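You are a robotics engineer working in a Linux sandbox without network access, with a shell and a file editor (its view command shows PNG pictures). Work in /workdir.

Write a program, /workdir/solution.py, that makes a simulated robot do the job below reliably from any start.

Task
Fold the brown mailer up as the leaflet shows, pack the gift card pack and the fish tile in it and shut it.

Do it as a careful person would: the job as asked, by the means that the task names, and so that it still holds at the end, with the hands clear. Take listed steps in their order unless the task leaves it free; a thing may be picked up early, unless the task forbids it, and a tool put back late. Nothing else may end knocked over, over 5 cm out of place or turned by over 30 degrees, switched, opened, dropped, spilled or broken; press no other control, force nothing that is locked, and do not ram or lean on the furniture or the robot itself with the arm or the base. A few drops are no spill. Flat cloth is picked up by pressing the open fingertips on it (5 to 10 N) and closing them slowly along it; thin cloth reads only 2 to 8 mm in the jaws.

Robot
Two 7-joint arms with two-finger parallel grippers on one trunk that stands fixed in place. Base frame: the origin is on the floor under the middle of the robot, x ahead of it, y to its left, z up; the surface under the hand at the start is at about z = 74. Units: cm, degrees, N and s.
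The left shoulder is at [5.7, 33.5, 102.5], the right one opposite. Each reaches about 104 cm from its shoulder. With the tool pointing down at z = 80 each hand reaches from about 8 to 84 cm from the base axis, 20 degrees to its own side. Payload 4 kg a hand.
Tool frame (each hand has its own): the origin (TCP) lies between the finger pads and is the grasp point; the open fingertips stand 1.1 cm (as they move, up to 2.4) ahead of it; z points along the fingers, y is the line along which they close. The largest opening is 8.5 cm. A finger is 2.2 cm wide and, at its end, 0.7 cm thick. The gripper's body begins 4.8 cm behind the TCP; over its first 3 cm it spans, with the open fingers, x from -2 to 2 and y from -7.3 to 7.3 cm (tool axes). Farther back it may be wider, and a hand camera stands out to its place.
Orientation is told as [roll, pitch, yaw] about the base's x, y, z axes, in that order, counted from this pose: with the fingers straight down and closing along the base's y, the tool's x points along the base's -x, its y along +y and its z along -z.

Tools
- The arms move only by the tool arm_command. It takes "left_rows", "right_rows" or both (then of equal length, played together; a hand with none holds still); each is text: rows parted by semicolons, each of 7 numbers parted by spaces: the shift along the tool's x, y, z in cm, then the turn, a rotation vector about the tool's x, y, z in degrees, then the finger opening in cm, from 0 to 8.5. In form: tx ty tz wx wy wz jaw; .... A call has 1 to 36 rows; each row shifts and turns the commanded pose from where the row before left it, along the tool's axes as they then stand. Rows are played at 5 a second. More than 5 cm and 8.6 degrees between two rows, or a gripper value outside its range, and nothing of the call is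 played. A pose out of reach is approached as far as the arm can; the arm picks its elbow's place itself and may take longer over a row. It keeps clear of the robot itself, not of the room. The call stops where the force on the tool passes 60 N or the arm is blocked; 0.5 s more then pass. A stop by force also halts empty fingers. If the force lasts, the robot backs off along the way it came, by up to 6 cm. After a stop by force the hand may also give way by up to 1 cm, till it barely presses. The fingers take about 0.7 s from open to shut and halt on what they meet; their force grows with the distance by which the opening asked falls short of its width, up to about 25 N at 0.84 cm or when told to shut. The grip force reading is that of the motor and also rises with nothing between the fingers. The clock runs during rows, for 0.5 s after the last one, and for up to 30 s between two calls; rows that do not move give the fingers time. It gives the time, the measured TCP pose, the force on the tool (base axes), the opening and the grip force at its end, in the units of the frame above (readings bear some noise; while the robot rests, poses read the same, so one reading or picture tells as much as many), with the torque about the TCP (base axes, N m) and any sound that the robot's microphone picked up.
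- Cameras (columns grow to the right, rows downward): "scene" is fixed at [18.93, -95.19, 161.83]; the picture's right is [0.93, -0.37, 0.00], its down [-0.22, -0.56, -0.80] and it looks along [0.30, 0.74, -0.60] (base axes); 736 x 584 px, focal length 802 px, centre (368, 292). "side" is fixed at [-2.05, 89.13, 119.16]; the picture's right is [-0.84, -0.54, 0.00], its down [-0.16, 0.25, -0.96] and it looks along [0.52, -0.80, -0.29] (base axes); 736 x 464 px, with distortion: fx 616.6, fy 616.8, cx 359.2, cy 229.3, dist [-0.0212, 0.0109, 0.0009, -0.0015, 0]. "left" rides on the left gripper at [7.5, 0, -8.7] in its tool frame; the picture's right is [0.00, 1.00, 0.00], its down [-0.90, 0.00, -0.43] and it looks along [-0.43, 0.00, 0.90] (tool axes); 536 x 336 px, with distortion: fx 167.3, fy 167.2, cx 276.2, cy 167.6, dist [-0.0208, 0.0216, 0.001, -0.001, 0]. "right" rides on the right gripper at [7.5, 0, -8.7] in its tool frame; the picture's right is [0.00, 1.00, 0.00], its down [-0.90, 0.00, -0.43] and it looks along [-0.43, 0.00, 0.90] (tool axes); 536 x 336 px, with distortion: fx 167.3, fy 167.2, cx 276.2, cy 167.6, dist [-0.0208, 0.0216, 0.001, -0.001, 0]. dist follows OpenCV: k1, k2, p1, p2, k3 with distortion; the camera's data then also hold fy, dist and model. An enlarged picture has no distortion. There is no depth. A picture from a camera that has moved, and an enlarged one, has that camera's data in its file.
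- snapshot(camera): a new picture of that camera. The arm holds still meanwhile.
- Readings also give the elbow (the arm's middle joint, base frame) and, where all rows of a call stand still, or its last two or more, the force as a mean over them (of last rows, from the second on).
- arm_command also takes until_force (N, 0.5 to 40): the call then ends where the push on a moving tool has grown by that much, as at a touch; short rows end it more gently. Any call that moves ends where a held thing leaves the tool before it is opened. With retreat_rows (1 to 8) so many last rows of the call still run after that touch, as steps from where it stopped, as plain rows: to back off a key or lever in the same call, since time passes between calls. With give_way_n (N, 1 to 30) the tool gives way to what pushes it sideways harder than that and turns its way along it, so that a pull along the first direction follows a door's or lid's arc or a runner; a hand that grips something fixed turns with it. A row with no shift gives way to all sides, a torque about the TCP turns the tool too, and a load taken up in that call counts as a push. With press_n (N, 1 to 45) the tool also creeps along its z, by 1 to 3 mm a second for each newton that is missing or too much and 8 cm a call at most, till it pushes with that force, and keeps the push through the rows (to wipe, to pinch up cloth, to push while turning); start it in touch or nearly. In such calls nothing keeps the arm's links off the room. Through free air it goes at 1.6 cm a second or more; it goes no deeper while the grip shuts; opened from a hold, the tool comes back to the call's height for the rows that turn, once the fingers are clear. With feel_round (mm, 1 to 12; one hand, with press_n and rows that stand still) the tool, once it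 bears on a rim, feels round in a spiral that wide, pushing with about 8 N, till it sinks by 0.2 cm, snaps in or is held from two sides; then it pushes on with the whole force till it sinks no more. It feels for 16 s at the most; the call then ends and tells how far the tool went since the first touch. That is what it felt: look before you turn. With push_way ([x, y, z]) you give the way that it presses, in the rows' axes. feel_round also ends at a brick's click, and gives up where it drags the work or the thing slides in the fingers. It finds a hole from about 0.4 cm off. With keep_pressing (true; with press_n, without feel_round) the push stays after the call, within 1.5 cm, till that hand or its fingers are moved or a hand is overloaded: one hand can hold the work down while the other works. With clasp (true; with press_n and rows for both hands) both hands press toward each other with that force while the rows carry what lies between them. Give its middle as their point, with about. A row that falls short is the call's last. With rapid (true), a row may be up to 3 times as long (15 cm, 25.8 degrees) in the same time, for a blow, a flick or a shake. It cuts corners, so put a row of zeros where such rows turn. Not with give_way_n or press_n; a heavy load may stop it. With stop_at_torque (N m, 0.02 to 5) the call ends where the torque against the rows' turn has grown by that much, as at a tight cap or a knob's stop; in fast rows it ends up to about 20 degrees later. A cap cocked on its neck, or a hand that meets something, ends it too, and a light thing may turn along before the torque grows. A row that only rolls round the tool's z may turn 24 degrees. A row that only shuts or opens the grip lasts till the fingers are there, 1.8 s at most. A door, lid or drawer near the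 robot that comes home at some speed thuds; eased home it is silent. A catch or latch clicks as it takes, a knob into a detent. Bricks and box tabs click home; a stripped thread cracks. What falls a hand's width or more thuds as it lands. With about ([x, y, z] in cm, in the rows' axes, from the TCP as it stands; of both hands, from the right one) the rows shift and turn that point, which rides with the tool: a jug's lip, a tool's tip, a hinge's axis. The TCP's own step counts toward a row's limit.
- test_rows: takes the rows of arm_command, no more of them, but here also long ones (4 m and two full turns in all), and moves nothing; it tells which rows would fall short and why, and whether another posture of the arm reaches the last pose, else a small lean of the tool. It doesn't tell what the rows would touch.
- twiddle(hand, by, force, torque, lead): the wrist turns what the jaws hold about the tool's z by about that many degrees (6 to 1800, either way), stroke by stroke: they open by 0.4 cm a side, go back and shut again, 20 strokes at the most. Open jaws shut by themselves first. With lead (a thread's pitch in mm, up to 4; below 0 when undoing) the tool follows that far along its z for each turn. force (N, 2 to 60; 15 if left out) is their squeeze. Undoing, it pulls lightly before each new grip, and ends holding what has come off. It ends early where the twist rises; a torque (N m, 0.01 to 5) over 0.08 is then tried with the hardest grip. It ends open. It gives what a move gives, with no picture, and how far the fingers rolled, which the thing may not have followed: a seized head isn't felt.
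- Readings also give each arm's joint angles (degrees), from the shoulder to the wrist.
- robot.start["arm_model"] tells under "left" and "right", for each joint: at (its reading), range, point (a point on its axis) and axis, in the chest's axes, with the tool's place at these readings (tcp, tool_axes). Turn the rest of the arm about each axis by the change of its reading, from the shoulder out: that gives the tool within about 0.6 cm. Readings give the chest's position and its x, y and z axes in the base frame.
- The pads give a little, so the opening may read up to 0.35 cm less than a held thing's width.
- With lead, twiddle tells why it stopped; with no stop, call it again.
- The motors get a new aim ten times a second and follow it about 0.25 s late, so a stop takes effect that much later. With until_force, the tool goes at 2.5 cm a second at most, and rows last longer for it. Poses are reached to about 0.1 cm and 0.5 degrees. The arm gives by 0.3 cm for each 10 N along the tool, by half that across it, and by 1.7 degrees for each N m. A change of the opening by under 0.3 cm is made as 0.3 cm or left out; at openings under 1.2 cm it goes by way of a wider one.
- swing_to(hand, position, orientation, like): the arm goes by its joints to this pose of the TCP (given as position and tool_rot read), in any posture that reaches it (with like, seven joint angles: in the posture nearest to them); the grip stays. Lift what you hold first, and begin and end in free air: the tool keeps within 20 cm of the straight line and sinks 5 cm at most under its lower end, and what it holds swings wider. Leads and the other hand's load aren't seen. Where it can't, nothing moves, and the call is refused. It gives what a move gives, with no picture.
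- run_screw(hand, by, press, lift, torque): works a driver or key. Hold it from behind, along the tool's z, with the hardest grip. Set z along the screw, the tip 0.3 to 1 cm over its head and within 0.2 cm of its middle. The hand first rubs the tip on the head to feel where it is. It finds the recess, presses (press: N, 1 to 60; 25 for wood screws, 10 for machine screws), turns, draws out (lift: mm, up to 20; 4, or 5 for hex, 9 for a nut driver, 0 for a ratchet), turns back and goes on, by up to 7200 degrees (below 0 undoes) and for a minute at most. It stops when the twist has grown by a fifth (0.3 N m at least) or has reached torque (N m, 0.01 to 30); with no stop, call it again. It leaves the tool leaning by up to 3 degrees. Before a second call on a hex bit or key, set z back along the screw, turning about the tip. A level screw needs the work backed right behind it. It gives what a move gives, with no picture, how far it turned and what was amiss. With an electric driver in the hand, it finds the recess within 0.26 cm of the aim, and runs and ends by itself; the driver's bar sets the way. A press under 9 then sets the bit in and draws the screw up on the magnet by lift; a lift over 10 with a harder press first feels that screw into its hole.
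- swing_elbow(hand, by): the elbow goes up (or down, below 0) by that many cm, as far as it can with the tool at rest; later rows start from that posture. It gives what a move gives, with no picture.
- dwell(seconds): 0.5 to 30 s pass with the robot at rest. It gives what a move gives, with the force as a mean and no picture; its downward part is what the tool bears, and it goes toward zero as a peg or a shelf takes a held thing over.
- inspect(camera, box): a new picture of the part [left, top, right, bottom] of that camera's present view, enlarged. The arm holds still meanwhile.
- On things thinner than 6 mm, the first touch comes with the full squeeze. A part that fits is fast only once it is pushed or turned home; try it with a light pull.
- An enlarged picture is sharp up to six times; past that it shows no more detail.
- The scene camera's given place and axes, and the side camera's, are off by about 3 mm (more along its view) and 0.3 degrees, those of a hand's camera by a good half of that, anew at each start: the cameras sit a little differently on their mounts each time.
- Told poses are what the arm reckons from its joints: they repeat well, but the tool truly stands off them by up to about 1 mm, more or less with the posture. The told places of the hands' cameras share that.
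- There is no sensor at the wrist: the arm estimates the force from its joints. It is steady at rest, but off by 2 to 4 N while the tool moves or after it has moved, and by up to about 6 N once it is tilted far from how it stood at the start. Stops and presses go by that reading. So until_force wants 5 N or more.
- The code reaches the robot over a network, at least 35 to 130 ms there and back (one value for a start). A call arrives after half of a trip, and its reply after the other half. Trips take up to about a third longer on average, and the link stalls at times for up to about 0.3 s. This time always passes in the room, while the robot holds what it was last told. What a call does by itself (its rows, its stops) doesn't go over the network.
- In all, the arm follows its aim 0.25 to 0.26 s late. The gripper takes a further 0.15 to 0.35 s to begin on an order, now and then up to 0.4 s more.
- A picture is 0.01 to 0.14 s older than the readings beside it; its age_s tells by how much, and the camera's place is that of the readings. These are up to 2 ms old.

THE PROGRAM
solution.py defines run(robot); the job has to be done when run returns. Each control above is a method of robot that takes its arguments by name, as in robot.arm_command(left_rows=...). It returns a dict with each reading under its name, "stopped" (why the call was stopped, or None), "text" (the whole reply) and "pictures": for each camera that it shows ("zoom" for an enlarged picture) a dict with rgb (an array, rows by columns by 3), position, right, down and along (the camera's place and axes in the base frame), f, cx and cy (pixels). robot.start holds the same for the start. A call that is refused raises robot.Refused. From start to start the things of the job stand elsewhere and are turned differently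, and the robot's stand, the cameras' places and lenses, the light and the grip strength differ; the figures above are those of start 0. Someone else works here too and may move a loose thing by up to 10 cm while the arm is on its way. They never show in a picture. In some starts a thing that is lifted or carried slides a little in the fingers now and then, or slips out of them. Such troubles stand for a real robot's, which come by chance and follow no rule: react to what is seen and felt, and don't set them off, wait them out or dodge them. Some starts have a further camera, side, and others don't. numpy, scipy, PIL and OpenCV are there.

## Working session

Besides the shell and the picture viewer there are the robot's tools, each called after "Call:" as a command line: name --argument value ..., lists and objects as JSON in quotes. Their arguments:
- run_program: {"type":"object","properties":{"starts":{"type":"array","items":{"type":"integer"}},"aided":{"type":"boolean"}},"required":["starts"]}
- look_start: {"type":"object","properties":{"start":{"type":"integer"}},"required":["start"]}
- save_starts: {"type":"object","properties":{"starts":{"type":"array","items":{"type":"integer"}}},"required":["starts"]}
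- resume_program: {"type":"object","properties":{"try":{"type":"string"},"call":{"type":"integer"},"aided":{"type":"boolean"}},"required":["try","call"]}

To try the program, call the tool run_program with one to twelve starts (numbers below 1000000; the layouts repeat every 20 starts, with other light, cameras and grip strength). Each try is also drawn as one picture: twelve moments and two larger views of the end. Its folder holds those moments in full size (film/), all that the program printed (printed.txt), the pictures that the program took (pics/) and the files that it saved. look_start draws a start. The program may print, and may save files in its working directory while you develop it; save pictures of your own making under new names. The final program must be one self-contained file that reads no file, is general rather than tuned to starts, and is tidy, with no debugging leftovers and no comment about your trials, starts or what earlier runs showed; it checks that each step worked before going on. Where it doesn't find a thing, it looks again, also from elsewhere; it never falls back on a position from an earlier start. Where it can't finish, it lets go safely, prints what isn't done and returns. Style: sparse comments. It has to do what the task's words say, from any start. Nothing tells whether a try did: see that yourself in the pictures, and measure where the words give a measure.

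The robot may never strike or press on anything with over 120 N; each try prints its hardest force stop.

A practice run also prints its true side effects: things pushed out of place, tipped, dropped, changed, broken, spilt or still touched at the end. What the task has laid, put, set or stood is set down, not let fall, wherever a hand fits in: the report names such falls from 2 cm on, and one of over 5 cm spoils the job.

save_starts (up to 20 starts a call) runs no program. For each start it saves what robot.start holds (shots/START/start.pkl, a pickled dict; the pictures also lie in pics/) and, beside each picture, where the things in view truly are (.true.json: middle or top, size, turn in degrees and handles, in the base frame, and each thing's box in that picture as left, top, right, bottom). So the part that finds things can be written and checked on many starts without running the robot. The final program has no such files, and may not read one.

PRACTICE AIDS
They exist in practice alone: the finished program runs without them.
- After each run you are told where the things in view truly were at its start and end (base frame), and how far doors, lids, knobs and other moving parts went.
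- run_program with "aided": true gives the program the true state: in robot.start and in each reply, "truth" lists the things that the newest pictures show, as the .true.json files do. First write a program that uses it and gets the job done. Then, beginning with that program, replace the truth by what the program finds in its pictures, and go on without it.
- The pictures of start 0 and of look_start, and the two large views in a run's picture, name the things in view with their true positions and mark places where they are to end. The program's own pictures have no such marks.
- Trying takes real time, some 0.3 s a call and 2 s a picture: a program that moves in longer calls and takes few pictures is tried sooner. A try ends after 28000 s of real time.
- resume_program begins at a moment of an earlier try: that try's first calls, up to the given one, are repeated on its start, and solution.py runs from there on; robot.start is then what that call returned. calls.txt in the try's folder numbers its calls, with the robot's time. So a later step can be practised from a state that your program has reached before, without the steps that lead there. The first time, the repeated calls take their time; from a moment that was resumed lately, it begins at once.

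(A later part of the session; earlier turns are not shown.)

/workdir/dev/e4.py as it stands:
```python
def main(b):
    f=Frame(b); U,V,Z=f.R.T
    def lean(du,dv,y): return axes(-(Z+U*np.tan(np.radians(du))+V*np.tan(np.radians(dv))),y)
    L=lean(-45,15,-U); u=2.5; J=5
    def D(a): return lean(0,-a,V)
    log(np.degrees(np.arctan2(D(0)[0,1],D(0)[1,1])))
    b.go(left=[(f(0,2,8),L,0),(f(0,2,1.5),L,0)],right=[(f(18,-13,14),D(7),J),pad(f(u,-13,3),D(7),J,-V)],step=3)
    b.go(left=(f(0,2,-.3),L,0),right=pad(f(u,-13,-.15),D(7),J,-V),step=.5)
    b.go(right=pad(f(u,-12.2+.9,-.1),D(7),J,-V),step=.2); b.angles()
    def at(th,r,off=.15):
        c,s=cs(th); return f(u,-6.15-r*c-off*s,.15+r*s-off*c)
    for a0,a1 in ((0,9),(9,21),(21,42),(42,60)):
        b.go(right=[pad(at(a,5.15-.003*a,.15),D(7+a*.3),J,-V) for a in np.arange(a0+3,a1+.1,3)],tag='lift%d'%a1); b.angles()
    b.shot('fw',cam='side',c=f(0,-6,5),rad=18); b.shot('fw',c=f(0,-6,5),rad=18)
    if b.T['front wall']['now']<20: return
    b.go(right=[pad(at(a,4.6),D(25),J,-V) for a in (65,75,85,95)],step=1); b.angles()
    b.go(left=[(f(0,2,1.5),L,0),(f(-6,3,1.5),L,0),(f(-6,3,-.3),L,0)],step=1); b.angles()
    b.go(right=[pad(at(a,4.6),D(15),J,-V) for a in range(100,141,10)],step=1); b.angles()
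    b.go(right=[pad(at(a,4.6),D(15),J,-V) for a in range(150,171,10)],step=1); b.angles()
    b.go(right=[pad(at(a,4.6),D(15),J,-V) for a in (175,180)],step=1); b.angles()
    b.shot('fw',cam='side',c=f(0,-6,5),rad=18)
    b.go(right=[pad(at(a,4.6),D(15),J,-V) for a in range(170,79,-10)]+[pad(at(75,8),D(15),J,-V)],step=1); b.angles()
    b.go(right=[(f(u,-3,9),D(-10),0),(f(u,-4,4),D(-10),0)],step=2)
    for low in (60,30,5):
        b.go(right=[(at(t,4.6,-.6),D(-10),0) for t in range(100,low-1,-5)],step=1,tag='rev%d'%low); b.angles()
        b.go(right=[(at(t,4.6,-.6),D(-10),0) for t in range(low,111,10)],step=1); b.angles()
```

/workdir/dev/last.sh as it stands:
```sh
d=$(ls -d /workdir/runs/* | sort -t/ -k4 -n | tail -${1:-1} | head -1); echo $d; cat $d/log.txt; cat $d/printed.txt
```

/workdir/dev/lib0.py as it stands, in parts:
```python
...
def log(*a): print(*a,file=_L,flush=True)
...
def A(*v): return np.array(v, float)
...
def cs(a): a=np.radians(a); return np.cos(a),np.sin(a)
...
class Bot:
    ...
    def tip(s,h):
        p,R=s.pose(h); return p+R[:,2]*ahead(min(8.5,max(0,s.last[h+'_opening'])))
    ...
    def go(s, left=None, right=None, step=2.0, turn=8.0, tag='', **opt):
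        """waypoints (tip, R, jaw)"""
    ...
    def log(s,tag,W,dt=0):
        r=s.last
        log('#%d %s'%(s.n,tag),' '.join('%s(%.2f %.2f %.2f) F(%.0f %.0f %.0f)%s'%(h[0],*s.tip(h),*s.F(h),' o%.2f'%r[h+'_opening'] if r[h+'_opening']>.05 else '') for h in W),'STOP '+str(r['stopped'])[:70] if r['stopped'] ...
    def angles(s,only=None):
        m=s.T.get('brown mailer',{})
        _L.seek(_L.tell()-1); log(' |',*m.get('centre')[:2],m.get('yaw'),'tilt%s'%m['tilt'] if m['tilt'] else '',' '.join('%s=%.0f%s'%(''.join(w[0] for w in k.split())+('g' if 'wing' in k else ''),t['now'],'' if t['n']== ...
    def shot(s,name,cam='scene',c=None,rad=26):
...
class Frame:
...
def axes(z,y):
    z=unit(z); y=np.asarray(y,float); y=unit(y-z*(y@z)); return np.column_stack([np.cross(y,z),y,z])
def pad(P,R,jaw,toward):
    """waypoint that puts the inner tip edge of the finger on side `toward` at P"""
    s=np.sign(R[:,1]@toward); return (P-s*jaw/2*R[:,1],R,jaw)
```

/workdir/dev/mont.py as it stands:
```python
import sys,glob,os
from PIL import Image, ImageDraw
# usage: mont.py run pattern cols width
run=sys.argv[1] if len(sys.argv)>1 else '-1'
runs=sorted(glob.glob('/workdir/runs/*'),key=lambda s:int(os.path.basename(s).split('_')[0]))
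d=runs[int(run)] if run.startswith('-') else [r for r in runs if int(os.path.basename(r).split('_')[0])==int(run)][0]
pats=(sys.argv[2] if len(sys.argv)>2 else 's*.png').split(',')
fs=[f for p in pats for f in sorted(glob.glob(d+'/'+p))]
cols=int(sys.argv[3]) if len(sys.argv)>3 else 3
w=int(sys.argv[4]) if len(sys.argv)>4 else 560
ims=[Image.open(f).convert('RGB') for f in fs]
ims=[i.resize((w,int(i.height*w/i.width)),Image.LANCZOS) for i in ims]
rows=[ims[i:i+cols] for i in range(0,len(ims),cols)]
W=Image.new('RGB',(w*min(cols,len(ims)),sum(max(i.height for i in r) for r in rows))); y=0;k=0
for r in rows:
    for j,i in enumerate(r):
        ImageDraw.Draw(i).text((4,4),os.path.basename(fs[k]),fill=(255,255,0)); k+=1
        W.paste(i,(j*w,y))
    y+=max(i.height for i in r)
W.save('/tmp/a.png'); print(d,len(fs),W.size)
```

Call:
run_program --starts '[19]' --aided true

```text
start 19: the program ran to its end; ended at 15 s after 9 calls; force stops 0; side effects: mailer is still touched; picture: runs/013_start19/film.png
truly, at the start (base frame, cm): brown mailer middle [42.6, 3.7, 74.1], turned -90.0 degrees; gift card pack middle [72.9, -19.5, 74.8], turned 13.0 degrees; brown mailer inside top [43.0, 3.7, 74.3], turned -90.0 degrees; fish tile middle [68.4, 24.0, 74.8], turned 93.0 degrees; brown mailer right back ear middle [51.7, -8.6, 74.1], turned to 0.0 degrees (shut 90.0, open 0.0); brown mailer right inner wall middle [42.5, -16.0, 74.1], turned to 0.0 degrees (shut 90.0, open 0.0); brown mailer right wall top middle [42.6, -12.6, 74.1], turned to 0.0 degrees (shut 90.0, open 0.0); brown mailer left inner wall middle [42.7, 23.3, 74.1], turned to 0.0 degrees (shut 90.0, open 0.0); brown mailer left back ear middle [51.8, 15.8, 74.1], turned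 to 0.0 degrees (shut 90.0, open 0.0); brown mailer left wall top middle [42.7, 19.9, 74.1], turned to 0.0 degrees (shut 90.0, open 0.0); brown mailer right outer wall middle [42.6, -9.2, 74.1], turned to 0.0 degrees (shut 90.0, open 0.0); brown mailer left outer wall middle [42.7, 16.6, 74.1], turned to 0.0 degrees (shut 90.0, open 0.0); brown mailer right lid wing middle [61.0, -7.4, 74.1], turned to 0.0 degrees (shut 90.0, open 0.0); brown mailer left lid wing middle [61.1, 14.5, 74.1], turned to 0.0 degrees (shut 90.0, open 0.0); brown mailer left front ear middle [33.6, 15.9, 74.1], turned to -0.0 degrees (shut 90.0, open 0.0); brown mailer back wall middle [51.9, 3.6, 74.1], turned to -0.0 degrees (shut 90.0, open 0.0)
truly, at the end (base frame, cm): brown mailer middle [43.2, 3.6, 74.1], turned -89.0 degrees; gift card pack middle [72.9, -19.5, 74.8], turned 13.0 degrees; brown mailer inside top [43.6, 3.6, 74.3], turned -89.0 degrees; fish tile middle [68.4, 24.0, 74.8], turned 93.0 degrees; brown mailer front wall middle [34.1, 3.5, 74.3], turned to 3.1 degrees (shut 90.0, open 0.0); brown mailer back wall middle [52.4, 3.7, 74.2], turned to 0.0 degrees (shut 90.0, open 0.0); brown mailer left outer wall middle [43.1, 16.5, 74.2], turned to 0.5 degrees (shut 90.0, open 0.0); brown mailer right front ear middle [34.3, -8.8, 74.3], turned to 0.0 degrees (shut 90.0, open 0.0); brown mailer left back ear middle [52.1, 15.9, 74.2], turned to 0.0 degrees (shut 90.0, open 0.0); brown mailer left wall top middle [43.0, 19.9, 74.2], turned to 0.0 degrees (shut 90.0, open 0.0); brown mailer right outer wall middle [43.4, -9.3, 74.2], turned to 0.1 degrees (shut 90.0, open 0.0); brown mailer left front ear middle [34.0, 15.7, 74.3], turned to 0.0 degrees (shut 90.0, open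 0.0); brown mailer right back ear middle [52.4, -8.6, 74.2], turned to 0.1 degrees (shut 90.0, open 0.0); brown mailer lid middle [61.5, 3.8, 74.2], turned to -0.0 degrees (shut 90.0, open 0.0); brown mailer right wall top middle [43.4, -12.7, 74.2], turned to -0.0 degrees (shut 90.0, open 0.0); brown mailer left inner wall middle [43.0, 23.2, 74.2], turned to -0.0 degrees (shut 90.0, open 0.0)
truly, parts that move: brown mailer right back ear turns from 90 (shut) to 0 (open) degrees: 0 at the start, 0 to 0.1 on the way, 0.1 at the end; brown mailer right inner wall turns from 90 (shut) to 0 (open) degrees: 0 at the start, 0 to 0 on the way, 0 at the end; brown mailer right wall top turns from 90 (shut) to 0 (open) degrees: 0 at the start, 0 to 0 on the way, -0 at the end; brown mailer left inner wall turns from 90 (shut) to 0 (open) degrees: 0 at the start, 0 to 0 on the way, -0 at the end; brown mailer left back ear turns from 90 (shut) to 0 (open) degrees: 0 at the start, 0 to 0 on the way, 0 at the end; brown mailer left wall top turns from 90 (shut) to 0 (open) degrees: 0 at the start, 0 to 0 on the way, 0 at the end; brown mailer right outer wall turns from 90 (shut) to 0 (open) degrees: 0 at the start, 0 to 0.2 on the way, 0.1 at the end; brown mailer left outer wall turns from 90 (shut) to 0 (open) degrees: 0 at the start, 0 to 0.5 on the way, 0.5 at the end
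```

```bash
cd /workdir; sh dev/last.sh
```

```text
/workdir/runs/013_start19
90.29083902235057
#1  l(44.58 3.68 75.41) F(2 -0 0) r(32.13 1.20 77.30) F(-0 -0 2) o5.00  
#2  l(44.61 3.68 74.72) F(-2 3 22) r(32.07 1.21 74.18) F(-0 0 3) o5.00   ERRl 1.05
#3  r(33.03 1.17 74.13) F(-12 0 2) o5.11   ERRl 1.04 | 42.7 3.6 -90.0  
#4 lift9 r(33.45 1.02 75.05) F(-7 -2 -2) o5.04   ERRl 1.07 | 43.1 3.6 -90.0  fw=7
#5 lift21 r(33.66 1.04 76.11) F(-9 -1 -2) o5.08   ERRl 1.08 | 43.1 3.6 -90.0  fw=16
#6 lift42 r(35.10 1.22 78.18) F(-1 1 2) o4.97   ERRl 1.09 | 43.2 3.6 -89.0  fw=3 low=0
#7 lift60 r(36.15 1.22 79.33) F(-1 2 2) o5.00   ERRl 1.09 | 43.2 3.6 -89.0  fw=3 low=0
```

```bash
cd /workdir; cat > dev/e5.py <<'EOF'
def hshot(b,h,P,name,rad=3):
    b.cams.pop(h,None); b.shot(name,cam=h,c=P,rad=rad)
def main(b):
    f=Frame(b); U,V,Z=f.R.T
    def lean(du,dv,y): return axes(-(Z+U*np.tan(np.radians(du))+V*np.tan(np.radians(dv))),y)
    L=lean(-45,15,-U); u=2.5; J=5
    def D(a): return lean(0,-a,V)
    b.go(left=[(f(0,2,8),L,0),(f(0,2,1.5),L,0)],right=[(f(18,-13,14),D(7),J),pad(f(u,-13,3),D(7),J,-V)],step=3)
    b.go(left=(f(0,2,-.6),L,0),right=pad(f(u,-13,-.15),D(7),J,-V),step=.5)
    b.go(right=pad(f(u,-12.2+.7,-.1),D(7),J,-V),step=.2); b.angles()
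    def at(th,r,off=.15):
        c,s=cs(th); return f(u,-6.15-r*c-off*s,.15+r*s-off*c)
    hshot(b,'right',at(0,6),'a0')
    for a0,a1 in ((0,6),(6,12),(12,18),(18,24),(24,30)):
        b.go(right=[pad(at(a,5.35-.003*a,.15),D(7),J,-V) for a in np.arange(a0+3,a1+.1,3)],tag='lift%d'%a1); b.angles()
        hshot(b,'right',at(a1,6),'a%d'%a1); log(b.T['front wall']['now'])
EOF
cat dev/lib0.py dev/e5.py > solution.py
```

```text
(no output)
```

Call:
run_program --starts '[19]' --aided true

```text
start 19: the program ran to its end; ended at 15 s after 20 calls; force stops 0; side effects: mailer is still touched; mailer front is still touched; picture: runs/014_start19/film.png
truly, at the start (base frame, cm): brown mailer middle [42.6, 3.7, 74.1], turned -90.0 degrees; gift card pack middle [72.9, -19.5, 74.8], turned 13.0 degrees; brown mailer inside top [43.0, 3.7, 74.3], turned -90.0 degrees; fish tile middle [68.4, 24.0, 74.8], turned 93.0 degrees; brown mailer right back ear middle [51.7, -8.6, 74.1], turned to 0.0 degrees (shut 90.0, open 0.0); brown mailer right inner wall middle [42.5, -16.0, 74.1], turned to 0.0 degrees (shut 90.0, open 0.0); brown mailer right wall top middle [42.6, -12.6, 74.1], turned to 0.0 degrees (shut 90.0, open 0.0); brown mailer left inner wall middle [42.7, 23.3, 74.1], turned to 0.0 degrees (shut 90.0, open 0.0); brown mailer left back ear middle [51.8, 15.8, 74.1], turned to 0.0 degrees (shut 90.0, open 0.0); brown mailer left wall top middle [42.7, 19.9, 74.1], turned to 0.0 degrees (shut 90.0, open 0.0); brown mailer right outer wall middle [42.6, -9.2, 74.1], turned to 0.0 degrees (shut 90.0, open 0.0); brown mailer left outer wall middle [42.7, 16.6, 74.1], turned to 0.0 degrees (shut 90.0, open 0.0); brown mailer right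 lid wing middle [61.0, -7.4, 74.1], turned to 0.0 degrees (shut 90.0, open 0.0); brown mailer left lid wing middle [61.1, 14.5, 74.1], turned to 0.0 degrees (shut 90.0, open 0.0); brown mailer left front ear middle [33.6, 15.9, 74.1], turned to -0.0 degrees (shut 90.0, open 0.0); brown mailer back wall middle [51.9, 3.6, 74.1], turned to -0.0 degrees (shut 90.0, open 0.0)
truly, at the end (base frame, cm): brown mailer middle [42.9, 3.6, 74.1], turned -90.0 degrees; gift card pack middle [72.9, -19.5, 74.8], turned 13.0 degrees; brown mailer inside top [43.3, 3.6, 74.3], turned -90.0 degrees; fish tile middle [68.4, 24.0, 74.8], turned 93.0 degrees; brown mailer front wall middle [34.0, 3.5, 75.4], turned to 25.0 degrees (shut 90.0, open 0.0); brown mailer back wall middle [52.1, 3.6, 74.2], turned to 0.0 degrees (shut 90.0, open 0.0); brown mailer right front ear middle [34.2, -8.7, 75.4], turned to 0.0 degrees (shut 90.0, open 0.0); brown mailer left outer wall middle [42.8, 16.5, 74.2], turned to 0.5 degrees (shut 90.0, open 0.0); brown mailer left back ear middle [51.9, 15.9, 74.2], turned to 0.0 degrees (shut 90.0, open 0.0); brown mailer right outer wall middle [43.0, -9.3, 74.2], turned to 0.0 degrees (shut 90.0, open 0.0); brown mailer left wall top middle [42.8, 19.9, 74.2], turned to -0.0 degrees (shut 90.0, open 0.0); brown mailer left front ear middle [34.1, 15.8, 75.4], turned to 0.0 degrees (shut 90.0, open 0.0); brown mailer right back ear middle [52.0, -8.6, 74.2], turned to 0.1 degrees (shut 90.0, open 0.0); brown mailer lid middle [61.2, 3.7, 74.2], turned to -0.0 degrees (shut 90.0, open 0.0); brown mailer right wall top middle [43.0, -12.7, 74.2], turned to -0.0 degrees (shut 90.0, open 0.0); brown mailer left inner wall middle [42.8, 23.2, 74.2], turned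 to -0.0 degrees (shut 90.0, open 0.0)
truly, parts that move: brown mailer right back ear turns from 90 (shut) to 0 (open) degrees: 0 at the start, 0 to 0.1 on the way, 0.1 at the end; brown mailer right inner wall turns from 90 (shut) to 0 (open) degrees: 0 at the start, 0 to 0 on the way, 0 at the end; brown mailer right wall top turns from 90 (shut) to 0 (open) degrees: 0 at the start, 0 to 0 on the way, -0 at the end; brown mailer left inner wall turns from 90 (shut) to 0 (open) degrees: 0 at the start, 0 to 0 on the way, -0 at the end; brown mailer left back ear turns from 90 (shut) to 0 (open) degrees: 0 at the start, 0 to 0 on the way, 0 at the end; brown mailer left wall top turns from 90 (shut) to 0 (open) degrees: 0 at the start, 0 to 0 on the way, -0 at the end; brown mailer right outer wall turns from 90 (shut) to 0 (open) degrees: 0 at the start, 0 to 0.1 on the way, 0 at the end; brown mailer left outer wall turns from 90 (shut) to 0 (open) degrees: 0 at the start, 0 to 0.5 on the way, 0.5 at the end
```

```bash
cd /workdir; sh dev/last.sh; python3 dev/mont.py -1 's*.png' 3 536
```

```text
/workdir/runs/014_start19
#1  l(44.58 3.68 75.41) F(2 -0 0) r(32.13 1.20 77.30) F(-0 -0 2) o5.00  
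#2  l(44.61 3.69 74.73) F(-3 4 30) r(32.02 1.22 74.19) F(-1 1 3) o5.00   ERRl 1.35
#3  r(33.02 1.13 74.14) F(-10 0 3) o5.11   ERRl 1.34 | 42.7 3.6 -90.0  
#6 lift6 r(33.16 1.07 74.60) F(-9 -1 -1) o5.08   ERRl 1.36 | 42.9 3.6 -90.0  fw=4 low=0
4.4
#9 lift12 r(33.23 1.08 75.17) F(-8 -1 -2) o5.08   ERRl 1.36 | 42.9 3.6 -90.0  fw=10 low=0
9.6
#12 lift18 r(33.33 1.06 75.65) F(-9 -1 -3) o5.08   ERRl 1.36 | 42.9 3.6 -90.0  fw=14 low=0
14.2
#15 lift24 r(33.52 1.05 76.19) F(-9 -1 -0) o5.08   ERRl 1.36 | 42.9 3.6 -90.0  fw=20 low=0
19.5
#18 lift30 r(33.76 1.04 76.74) F(-10 -2 0) o5.08   ERRl 1.36 | 42.9 3.6 -90.0  fw=25 low=0
25.0
/workdir/runs/014_start19 6 (1608, 664)
```

View /tmp/a.png

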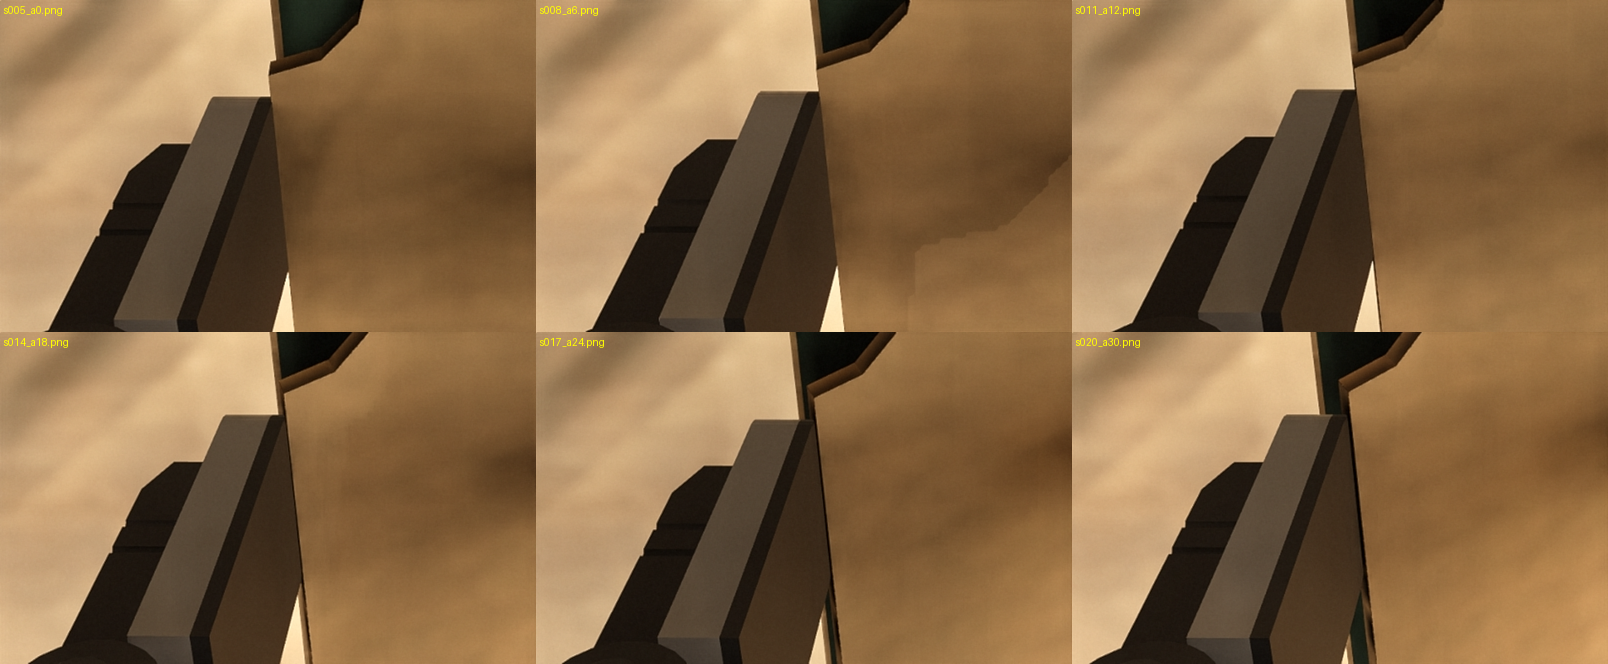

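```bash
cd /workdir; python3 - <<'EOF'
s=open('dev/e4.py').read()
s=s.replace("-12.2+.9","-12.2+.7").replace("at(a,5.15-.003*a,.15),D(7+a*.3)","at(a,5.35-.003*a,.15),D(7)").replace("f(0,2,-.3)","f(0,2,-.6)").replace("((0,9),(9,21),(21,42),(42,60))","((0,30),(30,45),(45,63))")
s=s.replace("pad(at(a,4.6),D(25),J,-V) for a in (65,75,85,95)","pad(at(a,r),D(d),J,-V) for a,r,d in ((68,4.9,12),(75,4.6,16),(85,4.6,20),(95,4.6,20))")
open('dev/e4.py','w').write(s)
EOF
cat dev/lib0.py dev/e4.py > solution.py
```

```text
(no output)
```

Call:
run_program --starts '[19]' --aided true

```text
start 19: the program ran to its end; ended at 15 s after 8 calls; force stops 0; side effects: mailer is still touched; picture: runs/015_start19/film.png
truly, at the start (base frame, cm): brown mailer middle [42.6, 3.7, 74.1], turned -90.0 degrees; gift card pack middle [72.9, -19.5, 74.8], turned 13.0 degrees; brown mailer inside top [43.0, 3.7, 74.3], turned -90.0 degrees; fish tile middle [68.4, 24.0, 74.8], turned 93.0 degrees; brown mailer right back ear middle [51.7, -8.6, 74.1], turned to 0.0 degrees (shut 90.0, open 0.0); brown mailer right inner wall middle [42.5, -16.0, 74.1], turned to 0.0 degrees (shut 90.0, open 0.0); brown mailer right wall top middle [42.6, -12.6, 74.1], turned to 0.0 degrees (shut 90.0, open 0.0); brown mailer left inner wall middle [42.7, 23.3, 74.1], turned to 0.0 degrees (shut 90.0, open 0.0); brown mailer left back ear middle [51.8, 15.8, 74.1], turned to 0.0 degrees (shut 90.0, open 0.0); brown mailer left wall top middle [42.7, 19.9, 74.1], turned to 0.0 degrees (shut 90.0, open 0.0); brown mailer right outer wall middle [42.6, -9.2, 74.1], turned to 0.0 degrees (shut 90.0, open 0.0); brown mailer left outer wall middle [42.7, 16.6, 74.1], turned to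 0.0 degrees (shut 90.0, open 0.0); brown mailer right lid wing middle [61.0, -7.4, 74.1], turned to 0.0 degrees (shut 90.0, open 0.0); brown mailer left lid wing middle [61.1, 14.5, 74.1], turned to 0.0 degrees (shut 90.0, open 0.0); brown mailer left front ear middle [33.6, 15.9, 74.1], turned to -0.0 degrees (shut 90.0, open 0.0); brown mailer back wall middle [51.9, 3.6, 74.1], turned to -0.0 degrees (shut 90.0, open 0.0)
truly, at the end (base frame, cm): brown mailer middle [42.9, 3.5, 74.1], turned -90.0 degrees; gift card pack middle [72.9, -19.5, 74.8], turned 13.0 degrees; brown mailer inside top [43.3, 3.5, 74.3], turned -90.0 degrees; fish tile middle [68.4, 24.0, 74.8], turned 93.0 degrees; brown mailer back wall middle [52.2, 3.6, 74.2], turned to 0.0 degrees (shut 90.0, open 0.0); brown mailer front wall middle [33.8, 3.5, 74.2], turned to 0.0 degrees (shut 90.0, open 0.0); brown mailer left outer wall middle [42.8, 16.4, 74.2], turned to 0.4 degrees (shut 90.0, open 0.0); brown mailer right front ear middle [34.0, -8.8, 74.2], turned to 0.0 degrees (shut 90.0, open 0.0); brown mailer left back ear middle [51.9, 15.9, 74.2], turned to 0.0 degrees (shut 90.0, open 0.0); brown mailer right outer wall middle [43.1, -9.4, 74.2], turned to 0.1 degrees (shut 90.0, open 0.0); brown mailer left wall top middle [42.8, 19.8, 74.2], turned to -0.0 degrees (shut 90.0, open 0.0); brown mailer left front ear middle [33.8, 15.7, 74.2], turned to 0.0 degrees (shut 90.0, open 0.0); brown mailer right back ear middle [52.1, -8.6, 74.2], turned to 0.1 degrees (shut 90.0, open 0.0); brown mailer lid middle [61.2, 3.7, 74.2], turned to -0.1 degrees (shut 90.0, open 0.0); brown mailer right wall top middle [43.1, -12.7, 74.2], turned to -0.0 degrees (shut 90.0, open 0.0); brown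 mailer left inner wall middle [42.8, 23.2, 74.2], turned to -0.0 degrees (shut 90.0, open 0.0)
truly, parts that move: brown mailer right back ear turns from 90 (shut) to 0 (open) degrees: 0 at the start, 0 to 0.1 on the way, 0.1 at the end; brown mailer right inner wall turns from 90 (shut) to 0 (open) degrees: 0 at the start, 0 to 0 on the way, 0 at the end; brown mailer right wall top turns from 90 (shut) to 0 (open) degrees: 0 at the start, 0 to 0 on the way, -0 at the end; brown mailer left inner wall turns from 90 (shut) to 0 (open) degrees: 0 at the start, 0 to 0 on the way, -0 at the end; brown mailer left back ear turns from 90 (shut) to 0 (open) degrees: 0 at the start, 0 to 0 on the way, 0 at the end; brown mailer left wall top turns from 90 (shut) to 0 (open) degrees: 0 at the start, 0 to 0 on the way, -0 at the end; brown mailer right outer wall turns from 90 (shut) to 0 (open) degrees: 0 at the start, 0 to 0.1 on the way, 0.1 at the end; brown mailer left outer wall turns from 90 (shut) to 0 (open) degrees: 0 at the start, 0 to 0.4 on the way, 0.4 at the end
```

```bash
cd /workdir; sh dev/last.sh
```

```text
/workdir/runs/015_start19
90.29083902235057
#1  l(44.53 3.65 75.48) F(2 -1 0) r(32.05 1.21 77.33) F(0 -0 2) o5.00  
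#2  l(44.57 3.68 74.73) F(-3 4 29) r(32.10 1.17 74.20) F(-1 1 3) o5.00   ERRl 1.35
#3  r(33.03 1.20 74.18) F(-10 1 4) o5.08   ERRl 1.33 | 42.7 3.6 -90.0  
#4 lift30 r(34.31 1.20 76.92) F(0 1 1) o5.00   ERRl 1.32 | 42.9 3.5 -90.0  
#5 lift45 r(35.19 1.18 77.99) F(-2 1 1) o5.00   ERRl 1.32 | 42.9 3.5 -90.0  
#6 lift63 r(36.43 1.23 78.97) F(-1 1 2) o5.00   ERRl 1.32 | 42.9 3.5 -90.0  
```

```bash
cd /workdir; cat > dev/e5.py <<'EOF'
def main(b):
    f=Frame(b); U,V,Z=f.R.T
    def lean(du,dv,y): return axes(-(Z+U*np.tan(np.radians(du))+V*np.tan(np.radians(dv))),y)
    L=lean(-45,15,-U); u=2.5; J=5
    def D(a): return lean(0,-a,V)
    b.go(left=[(f(0,2,8),L,0),(f(0,2,1.5),L,0)],right=[(f(18,-13,14),D(7),J),pad(f(u,-13,3),D(7),J,-V)],step=3)
    b.go(left=(f(0,2,-.3),L,0),step=.5)
    b.go(right=[pad(f(u,-13,-.1),D(7),J,-V),pad(f(u,-10.2,-.1),D(7),J,-V)],step=.5,tag='shove'); b.angles()
    for hold,rho,J,pre,n in [(-.6,7,5,.4,3),(-.6,7,5,.7,3),(-.6,7,5,.7,3),(-.6,7,5,.7,10),(-.6,7,5,.7,1),(-1.1,7,5,1.0,3),(-1.1,7,5,1.0,3),(-.6,3,8,.7,3),(-.6,3,8,.7,3),(-.6,15,5,.7,3),(-.6,15,5,.7,3),(-.6,0,0,.7,3),(-.6,0,0,.7,3)]:
        f=Frame(b); R=D(rho); e=0
        if J==0: R=lean(15,0,-U); e=1.1
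        def w(v,z): return pad(f(u,v-e,z),R,J,-V)
        log('== hold',hold,'rho',rho,'J',J,'pre',pre,'n',n)
        b.go(left=[(f(0,2,1.5),L,0),(f(0,2,hold),L,0)],right=[w(-13,1.5),w(-13,-.05)],step=1)
        z0=b.tip('right')[2]
        b.go(right=w(-12.2+pre,-.05),step=.25); b.angles(); z0=b.tip('right')[2]
        b.go(right=w(-12.2+pre+.1,.9),step=.96/n); b.angles()
        log('   lifted %.2f edge %.2f'%(b.tip('right')[2]-z0,6.05*np.sin(np.radians(b.T['front wall']['now']))))
        b.go(right=w(-13,1.5),step=1)
EOF
cat dev/lib0.py dev/e5.py > solution.py
```

```text
(no output)
```

Call:
run_program --starts '[19]' --aided true

```text
start 19: the program ran to its end; ended at 88 s after 55 calls; force stops 0; side effects: mailer is still touched; picture: runs/016_start19/film.png
truly, at the start (base frame, cm): brown mailer middle [42.6, 3.7, 74.1], turned -90.0 degrees; gift card pack middle [72.9, -19.5, 74.8], turned 13.0 degrees; brown mailer inside top [43.0, 3.7, 74.3], turned -90.0 degrees; fish tile middle [68.4, 24.0, 74.8], turned 93.0 degrees; brown mailer right back ear middle [51.7, -8.6, 74.1], turned to 0.0 degrees (shut 90.0, open 0.0); brown mailer right inner wall middle [42.5, -16.0, 74.1], turned to 0.0 degrees (shut 90.0, open 0.0); brown mailer right wall top middle [42.6, -12.6, 74.1], turned to 0.0 degrees (shut 90.0, open 0.0); brown mailer left inner wall middle [42.7, 23.3, 74.1], turned to 0.0 degrees (shut 90.0, open 0.0); brown mailer left back ear middle [51.8, 15.8, 74.1], turned to 0.0 degrees (shut 90.0, open 0.0); brown mailer left wall top middle [42.7, 19.9, 74.1], turned to 0.0 degrees (shut 90.0, open 0.0); brown mailer right outer wall middle [42.6, -9.2, 74.1], turned to 0.0 degrees (shut 90.0, open 0.0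); brown mailer left outer wall middle [42.7, 16.6, 74.1], turned to 0.0 degrees (shut 90.0, open 0.0); brown mailer right lid wing middle [61.0, -7.4, 74.1], turned to 0.0 degrees (shut 90.0, open 0.0); brown mailer left lid wing middle [61.1, 14.5, 74.1], turned to 0.0 degrees (shut 90.0, open 0.0); brown mailer left front ear middle [33.6, 15.9, 74.1], turned to -0.0 degrees (shut 90.0, open 0.0); brown mailer back wall middle [51.9, 3.6, 74.1], turned to -0.0 degrees (shut 90.0, open 0.0)
truly, at the end (base frame, cm): brown mailer middle [45.8, 2.9, 74.1], turned -86.0 degrees; gift card pack middle [72.9, -19.5, 74.8], turned 13.0 degrees; brown mailer inside top [46.2, 2.9, 74.3], turned -86.0 degrees; fish tile middle [68.4, 24.0, 74.8], turned 93.0 degrees; brown mailer front wall middle [36.7, 2.3, 74.2], turned to 0.1 degrees (shut 90.0, open 0.0); brown mailer back wall middle [55.0, 3.6, 74.1], turned to 0.0 degrees (shut 90.0, open 0.0); brown mailer right front ear middle [37.7, -9.9, 74.2], turned to 0.2 degrees (shut 90.0, open 0.0); brown mailer left outer wall middle [44.9, 15.8, 74.2], turned to 0.9 degrees (shut 90.0, open 0.0); brown mailer left back ear middle [54.0, 15.8, 74.2], turned to 0.5 degrees (shut 90.0, open 0.0); brown mailer right outer wall middle [46.8, -9.9, 74.2], turned to 0.0 degrees (shut 90.0, open 0.0); brown mailer left wall top middle [44.7, 19.2, 74.2], turned to -0.1 degrees (shut 90.0, open 0.0); brown mailer right back ear middle [55.8, -8.6, 74.2], turned to 0.3 degrees (shut 90.0, open 0.0); brown mailer left front ear middle [35.9, 14.5, 74.2], turned to 0.3 degrees (shut 90.0, open 0.0); brown mailer lid middle [64.0, 4.2, 74.2], turned to 0.0 degrees (shut 90.0, open 0.0); brown mailer right wall top middle [47.0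, -13.3, 74.2], turned to -0.0 degrees (shut 90.0, open 0.0); brown mailer left inner wall middle [44.4, 22.5, 74.3], turned to -0.0 degrees (shut 90.0, open 0.0)
truly, parts that move: brown mailer right back ear turns from 90 (shut) to 0 (open) degrees: 0 at the start, 0 to 0.3 on the way, 0.3 at the end; brown mailer right inner wall turns from 90 (shut) to 0 (open) degrees: 0 at the start, 0 to 0 on the way, 0 at the end; brown mailer right wall top turns from 90 (shut) to 0 (open) degrees: 0 at the start, -0.1 to 0 on the way, -0 at the end; brown mailer left inner wall turns from 90 (shut) to 0 (open) degrees: 0 at the start, 0 to 0 on the way, -0 at the end; brown mailer left back ear turns from 90 (shut) to 0 (open) degrees: 0 at the start, 0 to 0.5 on the way, 0.5 at the end; brown mailer left wall top turns from 90 (shut) to 0 (open) degrees: 0 at the start, -0.1 to 0 on the way, -0.1 at the end; brown mailer right outer wall turns from 90 (shut) to 0 (open) degrees: 0 at the start, 0 to 0.2 on the way, 0 at the end; brown mailer left outer wall turns from 90 (shut) to 0 (open) degrees: 0 at the start, 0 to 0.9 on the way, 0.9 at the end
```

```bash
cd /workdir; sh dev/last.sh | grep -v ' l(' | awk '/^==/{c=0;printf "\n%s\n",$0;next} {c++; if(c!=4)print}' | sed 's/ERRl [0-9.]*//' | cut -c1-110
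```

```text
/workdir/runs/016_start19
#3 shove r(33.17 1.19 74.12) F(-27 -1 7) o5.28    ERRr 1.63 | 42.8 3.6 -90.0  

== hold -0.6 rho 7 J 5 pre 0.4 n 3
#5  r(33.17 1.05 74.29) F(-6 1 3) o5.04    | 43.3 3.6 -90.0  fw=1
#6  r(33.64 1.03 75.21) F(-1 -1 1) o4.97    | 43.3 3.6 -90.0  fw=1
   lifted 0.92 edge 0.07

== hold -0.6 rho 7 J 5 pre 0.7 n 3
#9  r(33.80 0.98 74.32) F(-9 1 3) o5.08    | 43.5 3.6 -90.0  fw=0
#10  r(33.92 0.93 75.10) F(-8 0 0) o5.08    | 43.5 3.5 -89.0  fw=8
   lifted 0.78 edge 0.82

== hold -0.6 rho 7 J 5 pre 0.7 n 3
#13  r(34.02 0.72 74.32) F(-9 -0 4) o5.08    | 43.7 3.5 -89.0  
#14  r(34.10 0.72 75.06) F(-8 1 -1) o5.08    | 43.7 3.5 -89.0  fw=7
   lifted 0.74 edge 0.74

== hold -0.6 rho 7 J 5 pre 0.7 n 10
#17  r(34.21 0.73 74.33) F(-10 -1 4) o5.08    | 43.9 3.4 -89.0  
#18  r(34.28 0.74 75.01) F(-10 -0 0) o5.08    | 43.9 3.4 -89.0  fw=6
   lifted 0.68 edge 0.66

== hold -0.6 rho 7 J 5 pre 0.7 n 1
#21  r(34.37 0.61 74.32) F(-10 -0 4) o5.08    | 44.0 3.4 -89.0  low=1
#22  r(34.52 0.56 75.10) F(-9 1 0) o5.08    | 44.1 3.4 -88.0  fw=7 low=1
   lifted 0.78 edge 0.77

== hold -1.1 rho 7 J 5 pre 1.0 n 3
#25  r(34.67 0.49 74.31) F(-14 -1 6) o5.11    | 44.3 3.3 -88.0  low=1
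#26  r(34.79 0.47 75.05) F(-12 -0 -1) o5.11    | 44.3 3.3 -88.0  fw=7 low=1
   lifted 0.74 edge 0.74

== hold -1.1 rho 7 J 5 pre 1.0 n 3
#29  r(34.90 0.41 74.29) F(-14 0 8) o5.14    | 44.5 3.3 -88.0  lbe=0 low=1
#30  r(35.05 0.31 74.94) F(-14 -0 0) o5.11    | 44.6 3.2 -88.0  fw=6 lbe=0 low=1
   lifted 0.66 edge 0.62

== hold -0.6 rho 3 J 8 pre 0.7 n 3
#33  r(36.67 0.19 74.17) F(-11 -2 3) o8.19    | 44.7 3.2 -88.0  lbe=0 low=1
#34  r(36.73 0.16 74.92) F(-9 -1 -1) o8.15    | 44.8 3.2 -88.0  fw=7 lbe=0 low=1
   lifted 0.74 edge 0.77

== hold -0.6 rho 3 J 8 pre 0.7 n 3
#37  r(36.90 0.09 74.14) F(-10 -1 2) o8.19    | 45.0 3.1 -87.0  lbe=0 low=1
#38  r(36.96 0.07 74.97) F(-8 -0 -1) o8.15    | 45.0 3.1 -87.0  fw=8 lbe=0 low=1
   lifted 0.82 edge 0.79

== hold -0.6 rho 15 J 5 pre 0.7 n 3
#41  r(35.45 0.11 74.69) F(-11 0 6) o5.11    | 45.1 3.1 -87.0  lbe=0 low=1
#42  r(35.62 0.03 75.30) F(-9 0 -0) o5.08    | 45.2 3.1 -87.0  fw=6 lbe=0 low=1
   lifted 0.60 edge 0.59

== hold -0.6 rho 15 J 5 pre 0.7 n 3
#45  r(35.65 0.01 74.70) F(-12 0 8) o5.11    | 45.3 3.1 -87.0  lbe=0 low=1
#46  r(35.83 -0.09 75.36) F(-10 1 -1) o5.08    | 45.4 3.0 -87.0  fw=6 lbe=0 low=1
   lifted 0.66 edge 0.65

== hold -0.6 rho 0 J 0 pre 0.7 n 3
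#49  r(32.34 -0.29 74.06) F(-12 -2 5)    | 45.6 3.0 -86.0  lbe=0 low=1
#50  r(32.52 -0.37 74.87) F(-9 -1 -1)    | 45.6 3.0 -86.0  fw=7 lbe=0 low=1
   lifted 0.81 edge 0.77

== hold -0.6 rho 0 J 0 pre 0.7 n 3
#53  r(32.58 -0.36 74.03) F(-10 -2 4)    | 45.7 2.9 -86.0  lbe=0 low=1
#54  r(32.73 -0.41 74.84) F(-9 -1 -1)    | 45.8 2.9 -86.0  fw=7 lbe=0 low=1
   lifted 0.81 edge 0.75
```

```bash
cd /workdir; python3 - <<'EOF'
s=open('dev/e4.py').read()
s=s.replace("-12.2+.7","-12.2+1.1").replace("at(a,5.35-.003*a,.15)","at(a,4.9-.003*a,.15)").replace("f(0,2,-.6)","f(0,2,-.8)")
s=s.replace("((68,4.9,12),(75,4.6,16)","((68,4.6,12),(75,4.6,16)")
open('dev/e4.py','w').write(s)
EOF
cat dev/lib0.py dev/e4.py > solution.py
```

```text
(no output)
```

Call:
run_program --starts '[19]' --aided true

```text
start 19: the program ran to its end; ended at 46 s after 22 calls; force stops 0; side effects: mailer is still touched; picture: runs/017_start19/film.png
truly, at the start (base frame, cm): brown mailer middle [42.6, 3.7, 74.1], turned -90.0 degrees; gift card pack middle [72.9, -19.5, 74.8], turned 13.0 degrees; brown mailer inside top [43.0, 3.7, 74.3], turned -90.0 degrees; fish tile middle [68.4, 24.0, 74.8], turned 93.0 degrees; brown mailer right back ear middle [51.7, -8.6, 74.1], turned to 0.0 degrees (shut 90.0, open 0.0); brown mailer right inner wall middle [42.5, -16.0, 74.1], turned to 0.0 degrees (shut 90.0, open 0.0); brown mailer right wall top middle [42.6, -12.6, 74.1], turned to 0.0 degrees (shut 90.0, open 0.0); brown mailer left inner wall middle [42.7, 23.3, 74.1], turned to 0.0 degrees (shut 90.0, open 0.0); brown mailer left back ear middle [51.8, 15.8, 74.1], turned to 0.0 degrees (shut 90.0, open 0.0); brown mailer left wall top middle [42.7, 19.9, 74.1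], turned to 0.0 degrees (shut 90.0, open 0.0); brown mailer right outer wall middle [42.6, -9.2, 74.1], turned to 0.0 degrees (shut 90.0, open 0.0); brown mailer left outer wall middle [42.7, 16.6, 74.1], turned to 0.0 degrees (shut 90.0, open 0.0); brown mailer right lid wing middle [61.0, -7.4, 74.1], turned to 0.0 degrees (shut 90.0, open 0.0); brown mailer left lid wing middle [61.1, 14.5, 74.1], turned to 0.0 degrees (shut 90.0, open 0.0); brown mailer left front ear middle [33.6, 15.9, 74.1], turned to -0.0 degrees (shut 90.0, open 0.0); brown mailer back wall middle [51.9, 3.6, 74.1], turned to -0.0 degrees (shut 90.0, open 0.0)
truly, at the end (base frame, cm): brown mailer middle [46.7, 3.8, 74.1], turned -88.0 degrees; gift card pack middle [72.9, -19.5, 74.8], turned 13.0 degrees; brown mailer inside top [47.1, 3.9, 74.3], turned -88.0 degrees; fish tile middle [68.4, 24.0, 74.8], turned 93.0 degrees; brown mailer front wall middle [38.1, 3.5, 75.8], turned to 33.2 degrees (shut 90.0, open 0.0); brown mailer left outer wall middle [46.3, 16.7, 74.2], turned to 0.2 degrees (shut 90.0, open 0.0); brown mailer left wall top middle [46.2, 20.1, 74.2], turned to -0.1 degrees (shut 90.0, open 0.0); brown mailer left front ear middle [37.7, 15.8, 75.7], turned to 0.0 degrees (shut 90.0, open 0.0); brown mailer left back ear middle [55.4, 16.4, 74.2], turned to 0.1 degrees (shut 90.0, open 0.0); brown mailer right front ear middle [38.6, -8.7, 75.8], turned to 0.1 degrees (shut 90.0, open 0.0); brown mailer back wall middle [56.0, 4.1, 74.1], turned to 0.0 degrees (shut 90.0, open 0.0); brown mailer left inner wall middle [46.1, 23.4, 74.2], turned to -0.0 degrees (shut 90.0, open 0.0); brown mailer right outer wall middle [47.2, -9.1, 74.2], turned to 0.0 degrees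 (shut 90.0, open 0.0); brown mailer right wall top middle [47.3, -12.4, 74.2], turned to -0.0 degrees (shut 90.0, open 0.0); brown mailer left lid wing middle [64.7, 15.4, 74.2], turned to 0.0 degrees (shut 90.0, open 0.0); brown mailer right inner wall middle [47.4, -15.8, 74.2], turned to -0.0 degrees (shut 90.0, open 0.0)
truly, parts that move: brown mailer right back ear turns from 90 (shut) to 0 (open) degrees: 0 at the start, 0 to 0.3 on the way, 0.3 at the end; brown mailer right inner wall turns from 90 (shut) to 0 (open) degrees: 0 at the start, 0 to 0 on the way, -0 at the end; brown mailer right wall top turns from 90 (shut) to 0 (open) degrees: 0 at the start, 0 to 0 on the way, -0 at the end; brown mailer left inner wall turns from 90 (shut) to 0 (open) degrees: 0 at the start, 0 to 0 on the way, -0 at the end; brown mailer left back ear turns from 90 (shut) to 0 (open) degrees: 0 at the start, 0 to 0.1 on the way, 0.1 at the end; brown mailer left wall top turns from 90 (shut) to 0 (open) degrees: 0 at the start, -0.1 to 0 on the way, -0.1 at the end; brown mailer right outer wall turns from 90 (shut) to 0 (open) degrees: 0 at the start, 0 to 0.4 on the way, 0 at the end; brown mailer left outer wall turns from 90 (shut) to 0 (open) degrees: 0 at the start, 0 to 0.7 on the way, 0.2 at the end
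```

```bash
cd /workdir; sh dev/last.sh | sed 's/ERRl [0-9.]*//'
```

```text
/workdir/runs/017_start19
90.29083902235057
#1  l(44.58 3.68 75.41) F(2 -0 0) r(32.13 1.20 77.30) F(-0 -0 2) o5.00  
#2  l(44.62 3.69 74.72) F(-3 5 34) r(32.09 1.21 74.20) F(-0 1 2) o5.00   
#3  r(33.06 1.15 74.12) F(-15 -0 3) o5.14    | 42.7 3.6 -90.0  
#4 lift30 r(33.95 1.01 76.52) F(-13 -2 -0) o5.11    | 43.1 3.6 -90.0  fw=23 low=1
#5 lift45 r(34.66 1.00 77.74) F(-14 -3 5) o5.14    | 43.2 3.6 -90.0  fw=36 low=1
#6 lift63 r(35.92 1.01 78.97) F(-16 -6 13) o5.21    | 43.2 3.6 -90.0  fw=54 low=1
#9  r(39.01 1.18 79.63) F(-3 1 1) o5.04    | 43.2 3.6 -90.0  fw=87 low=1
#10  l(45.65 9.58 74.70) F(-1 0 24)    | 46.7 3.8 -88.0  fw=51
#11  r(42.35 1.17 77.85) F(-1 1 2) o5.00    | 46.7 3.8 -88.0  fw=42
#12  r(43.46 1.13 75.69) F(-1 2 2) o4.97    | 46.7 3.8 -88.0  fw=42
#13  r(43.58 1.22 75.14) F(1 1 6) o5.00    | 46.7 3.8 -88.0  fw=33
#15  r(36.72 1.18 82.52) F(-1 1 0) o5.00    | 46.7 3.8 -88.0  fw=33
#16  r(38.64 1.22 78.03) F(0 1 2)   
#17 rev60 r(34.77 1.25 78.43) F(2 -0 2)    | 46.7 3.8 -88.0  fw=33
#18  r(38.69 1.18 78.28) F(-0 0 2)    | 46.7 3.8 -88.0  fw=33
#19 rev30 r(32.83 1.24 76.93) F(2 0 2)    | 46.7 3.8 -88.0  fw=33
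#20  r(38.66 1.16 78.24) F(-1 0 2)    | 46.7 3.8 -88.0  fw=33
#21 rev5 r(31.95 1.22 75.10) F(-0 0 2)    | 46.7 3.8 -88.0  fw=33
#22  r(38.37 1.10 78.40) F(-1 -0 2)    | 46.7 3.8 -88.0  fw=33
```

```bash
cd /workdir; cat > dev/e6.py <<'EOF'
def main(b):
    f=Frame(b); U,V,Z=f.R.T
    def lean(du,dv,y): return axes(-(Z+U*np.tan(np.radians(du))+V*np.tan(np.radians(dv))),y)
    def at(th,r,off=.15):
        c,s=cs(th); return f(u,-6.15-r*c-off*s,.15+r*s-off*c)
    u=2.5; L=lean(-45,15,-U)
    b.go(right=(b.tip('right')+A(-3,0,3),None,None)); b.angles()
    b.go(left=[(f(0,2,2),L,0),(f(-5,3,2),L,0),(f(-5,3,-.3),L,0)],step=1); b.angles()
    f=Frame(b); R=lean(20,-25,-U); u=3
    b.go(right=[(f(u,-15,9),R,0),(f(u,-14,2),R,0)],step=2)
    def ride(th,R): 
        c,s=cs(th); n=-V*s-Z*c   # outward normal of the wall
        return at(th,4.3,.15+1.1*abs(n@R[:,0])+.5*abs(n@R[:,1]))
    def push(a0,a1,R,d=10): return [(ride(a,R),R,0) for a in np.linspace(a0,a1,int(abs(a1-a0)/d)+1)]
    b.go(right=push(30,120,R),step=1); b.angles()
    R=lean(20,0,-U)
    for top in (150,165,175,182):
        b.go(right=push(120,top,R),step=1,tag='to%d'%top); b.angles()
        b.go(right=push(top,110,R)+[(f(u,-9,5),R,0)],step=1.5); b.angles()
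    b.shot('fw',cam='side',c=f(0,-6,5),rad=18)
    b.go(right=[(f(u,-9,9),R,0),(f(u,-3,9),R,0),(f(u,-3,4.3),R,0)],step=2)
    for low in (70,55,40,20,0):
        W=[(at(t,4.6,-1.3),R,0) for t in range(100,low-1,-5)]
        b.go(right=W,step=1,tag='rev%d'%low); b.angles()
        b.go(right=W[::-1],step=1.5); b.angles()
EOF
cat dev/lib0.py dev/e6.py > solution.py; cat runs/017_start19/calls.txt | cut -c1-80 | head -12
```

```text
1 4.4 s arm_command
2 6.3 s arm_command
3 8.9 s arm_command
4 11.4 s arm_command
5 13.0 s arm_command
6 14.8 s arm_command
7 14.8 s inspect
8 15.1 s inspect
9 16.9 s arm_command
10 19.8 s arm_command
11 21.4 s arm_command
12 22.5 s arm_command
```

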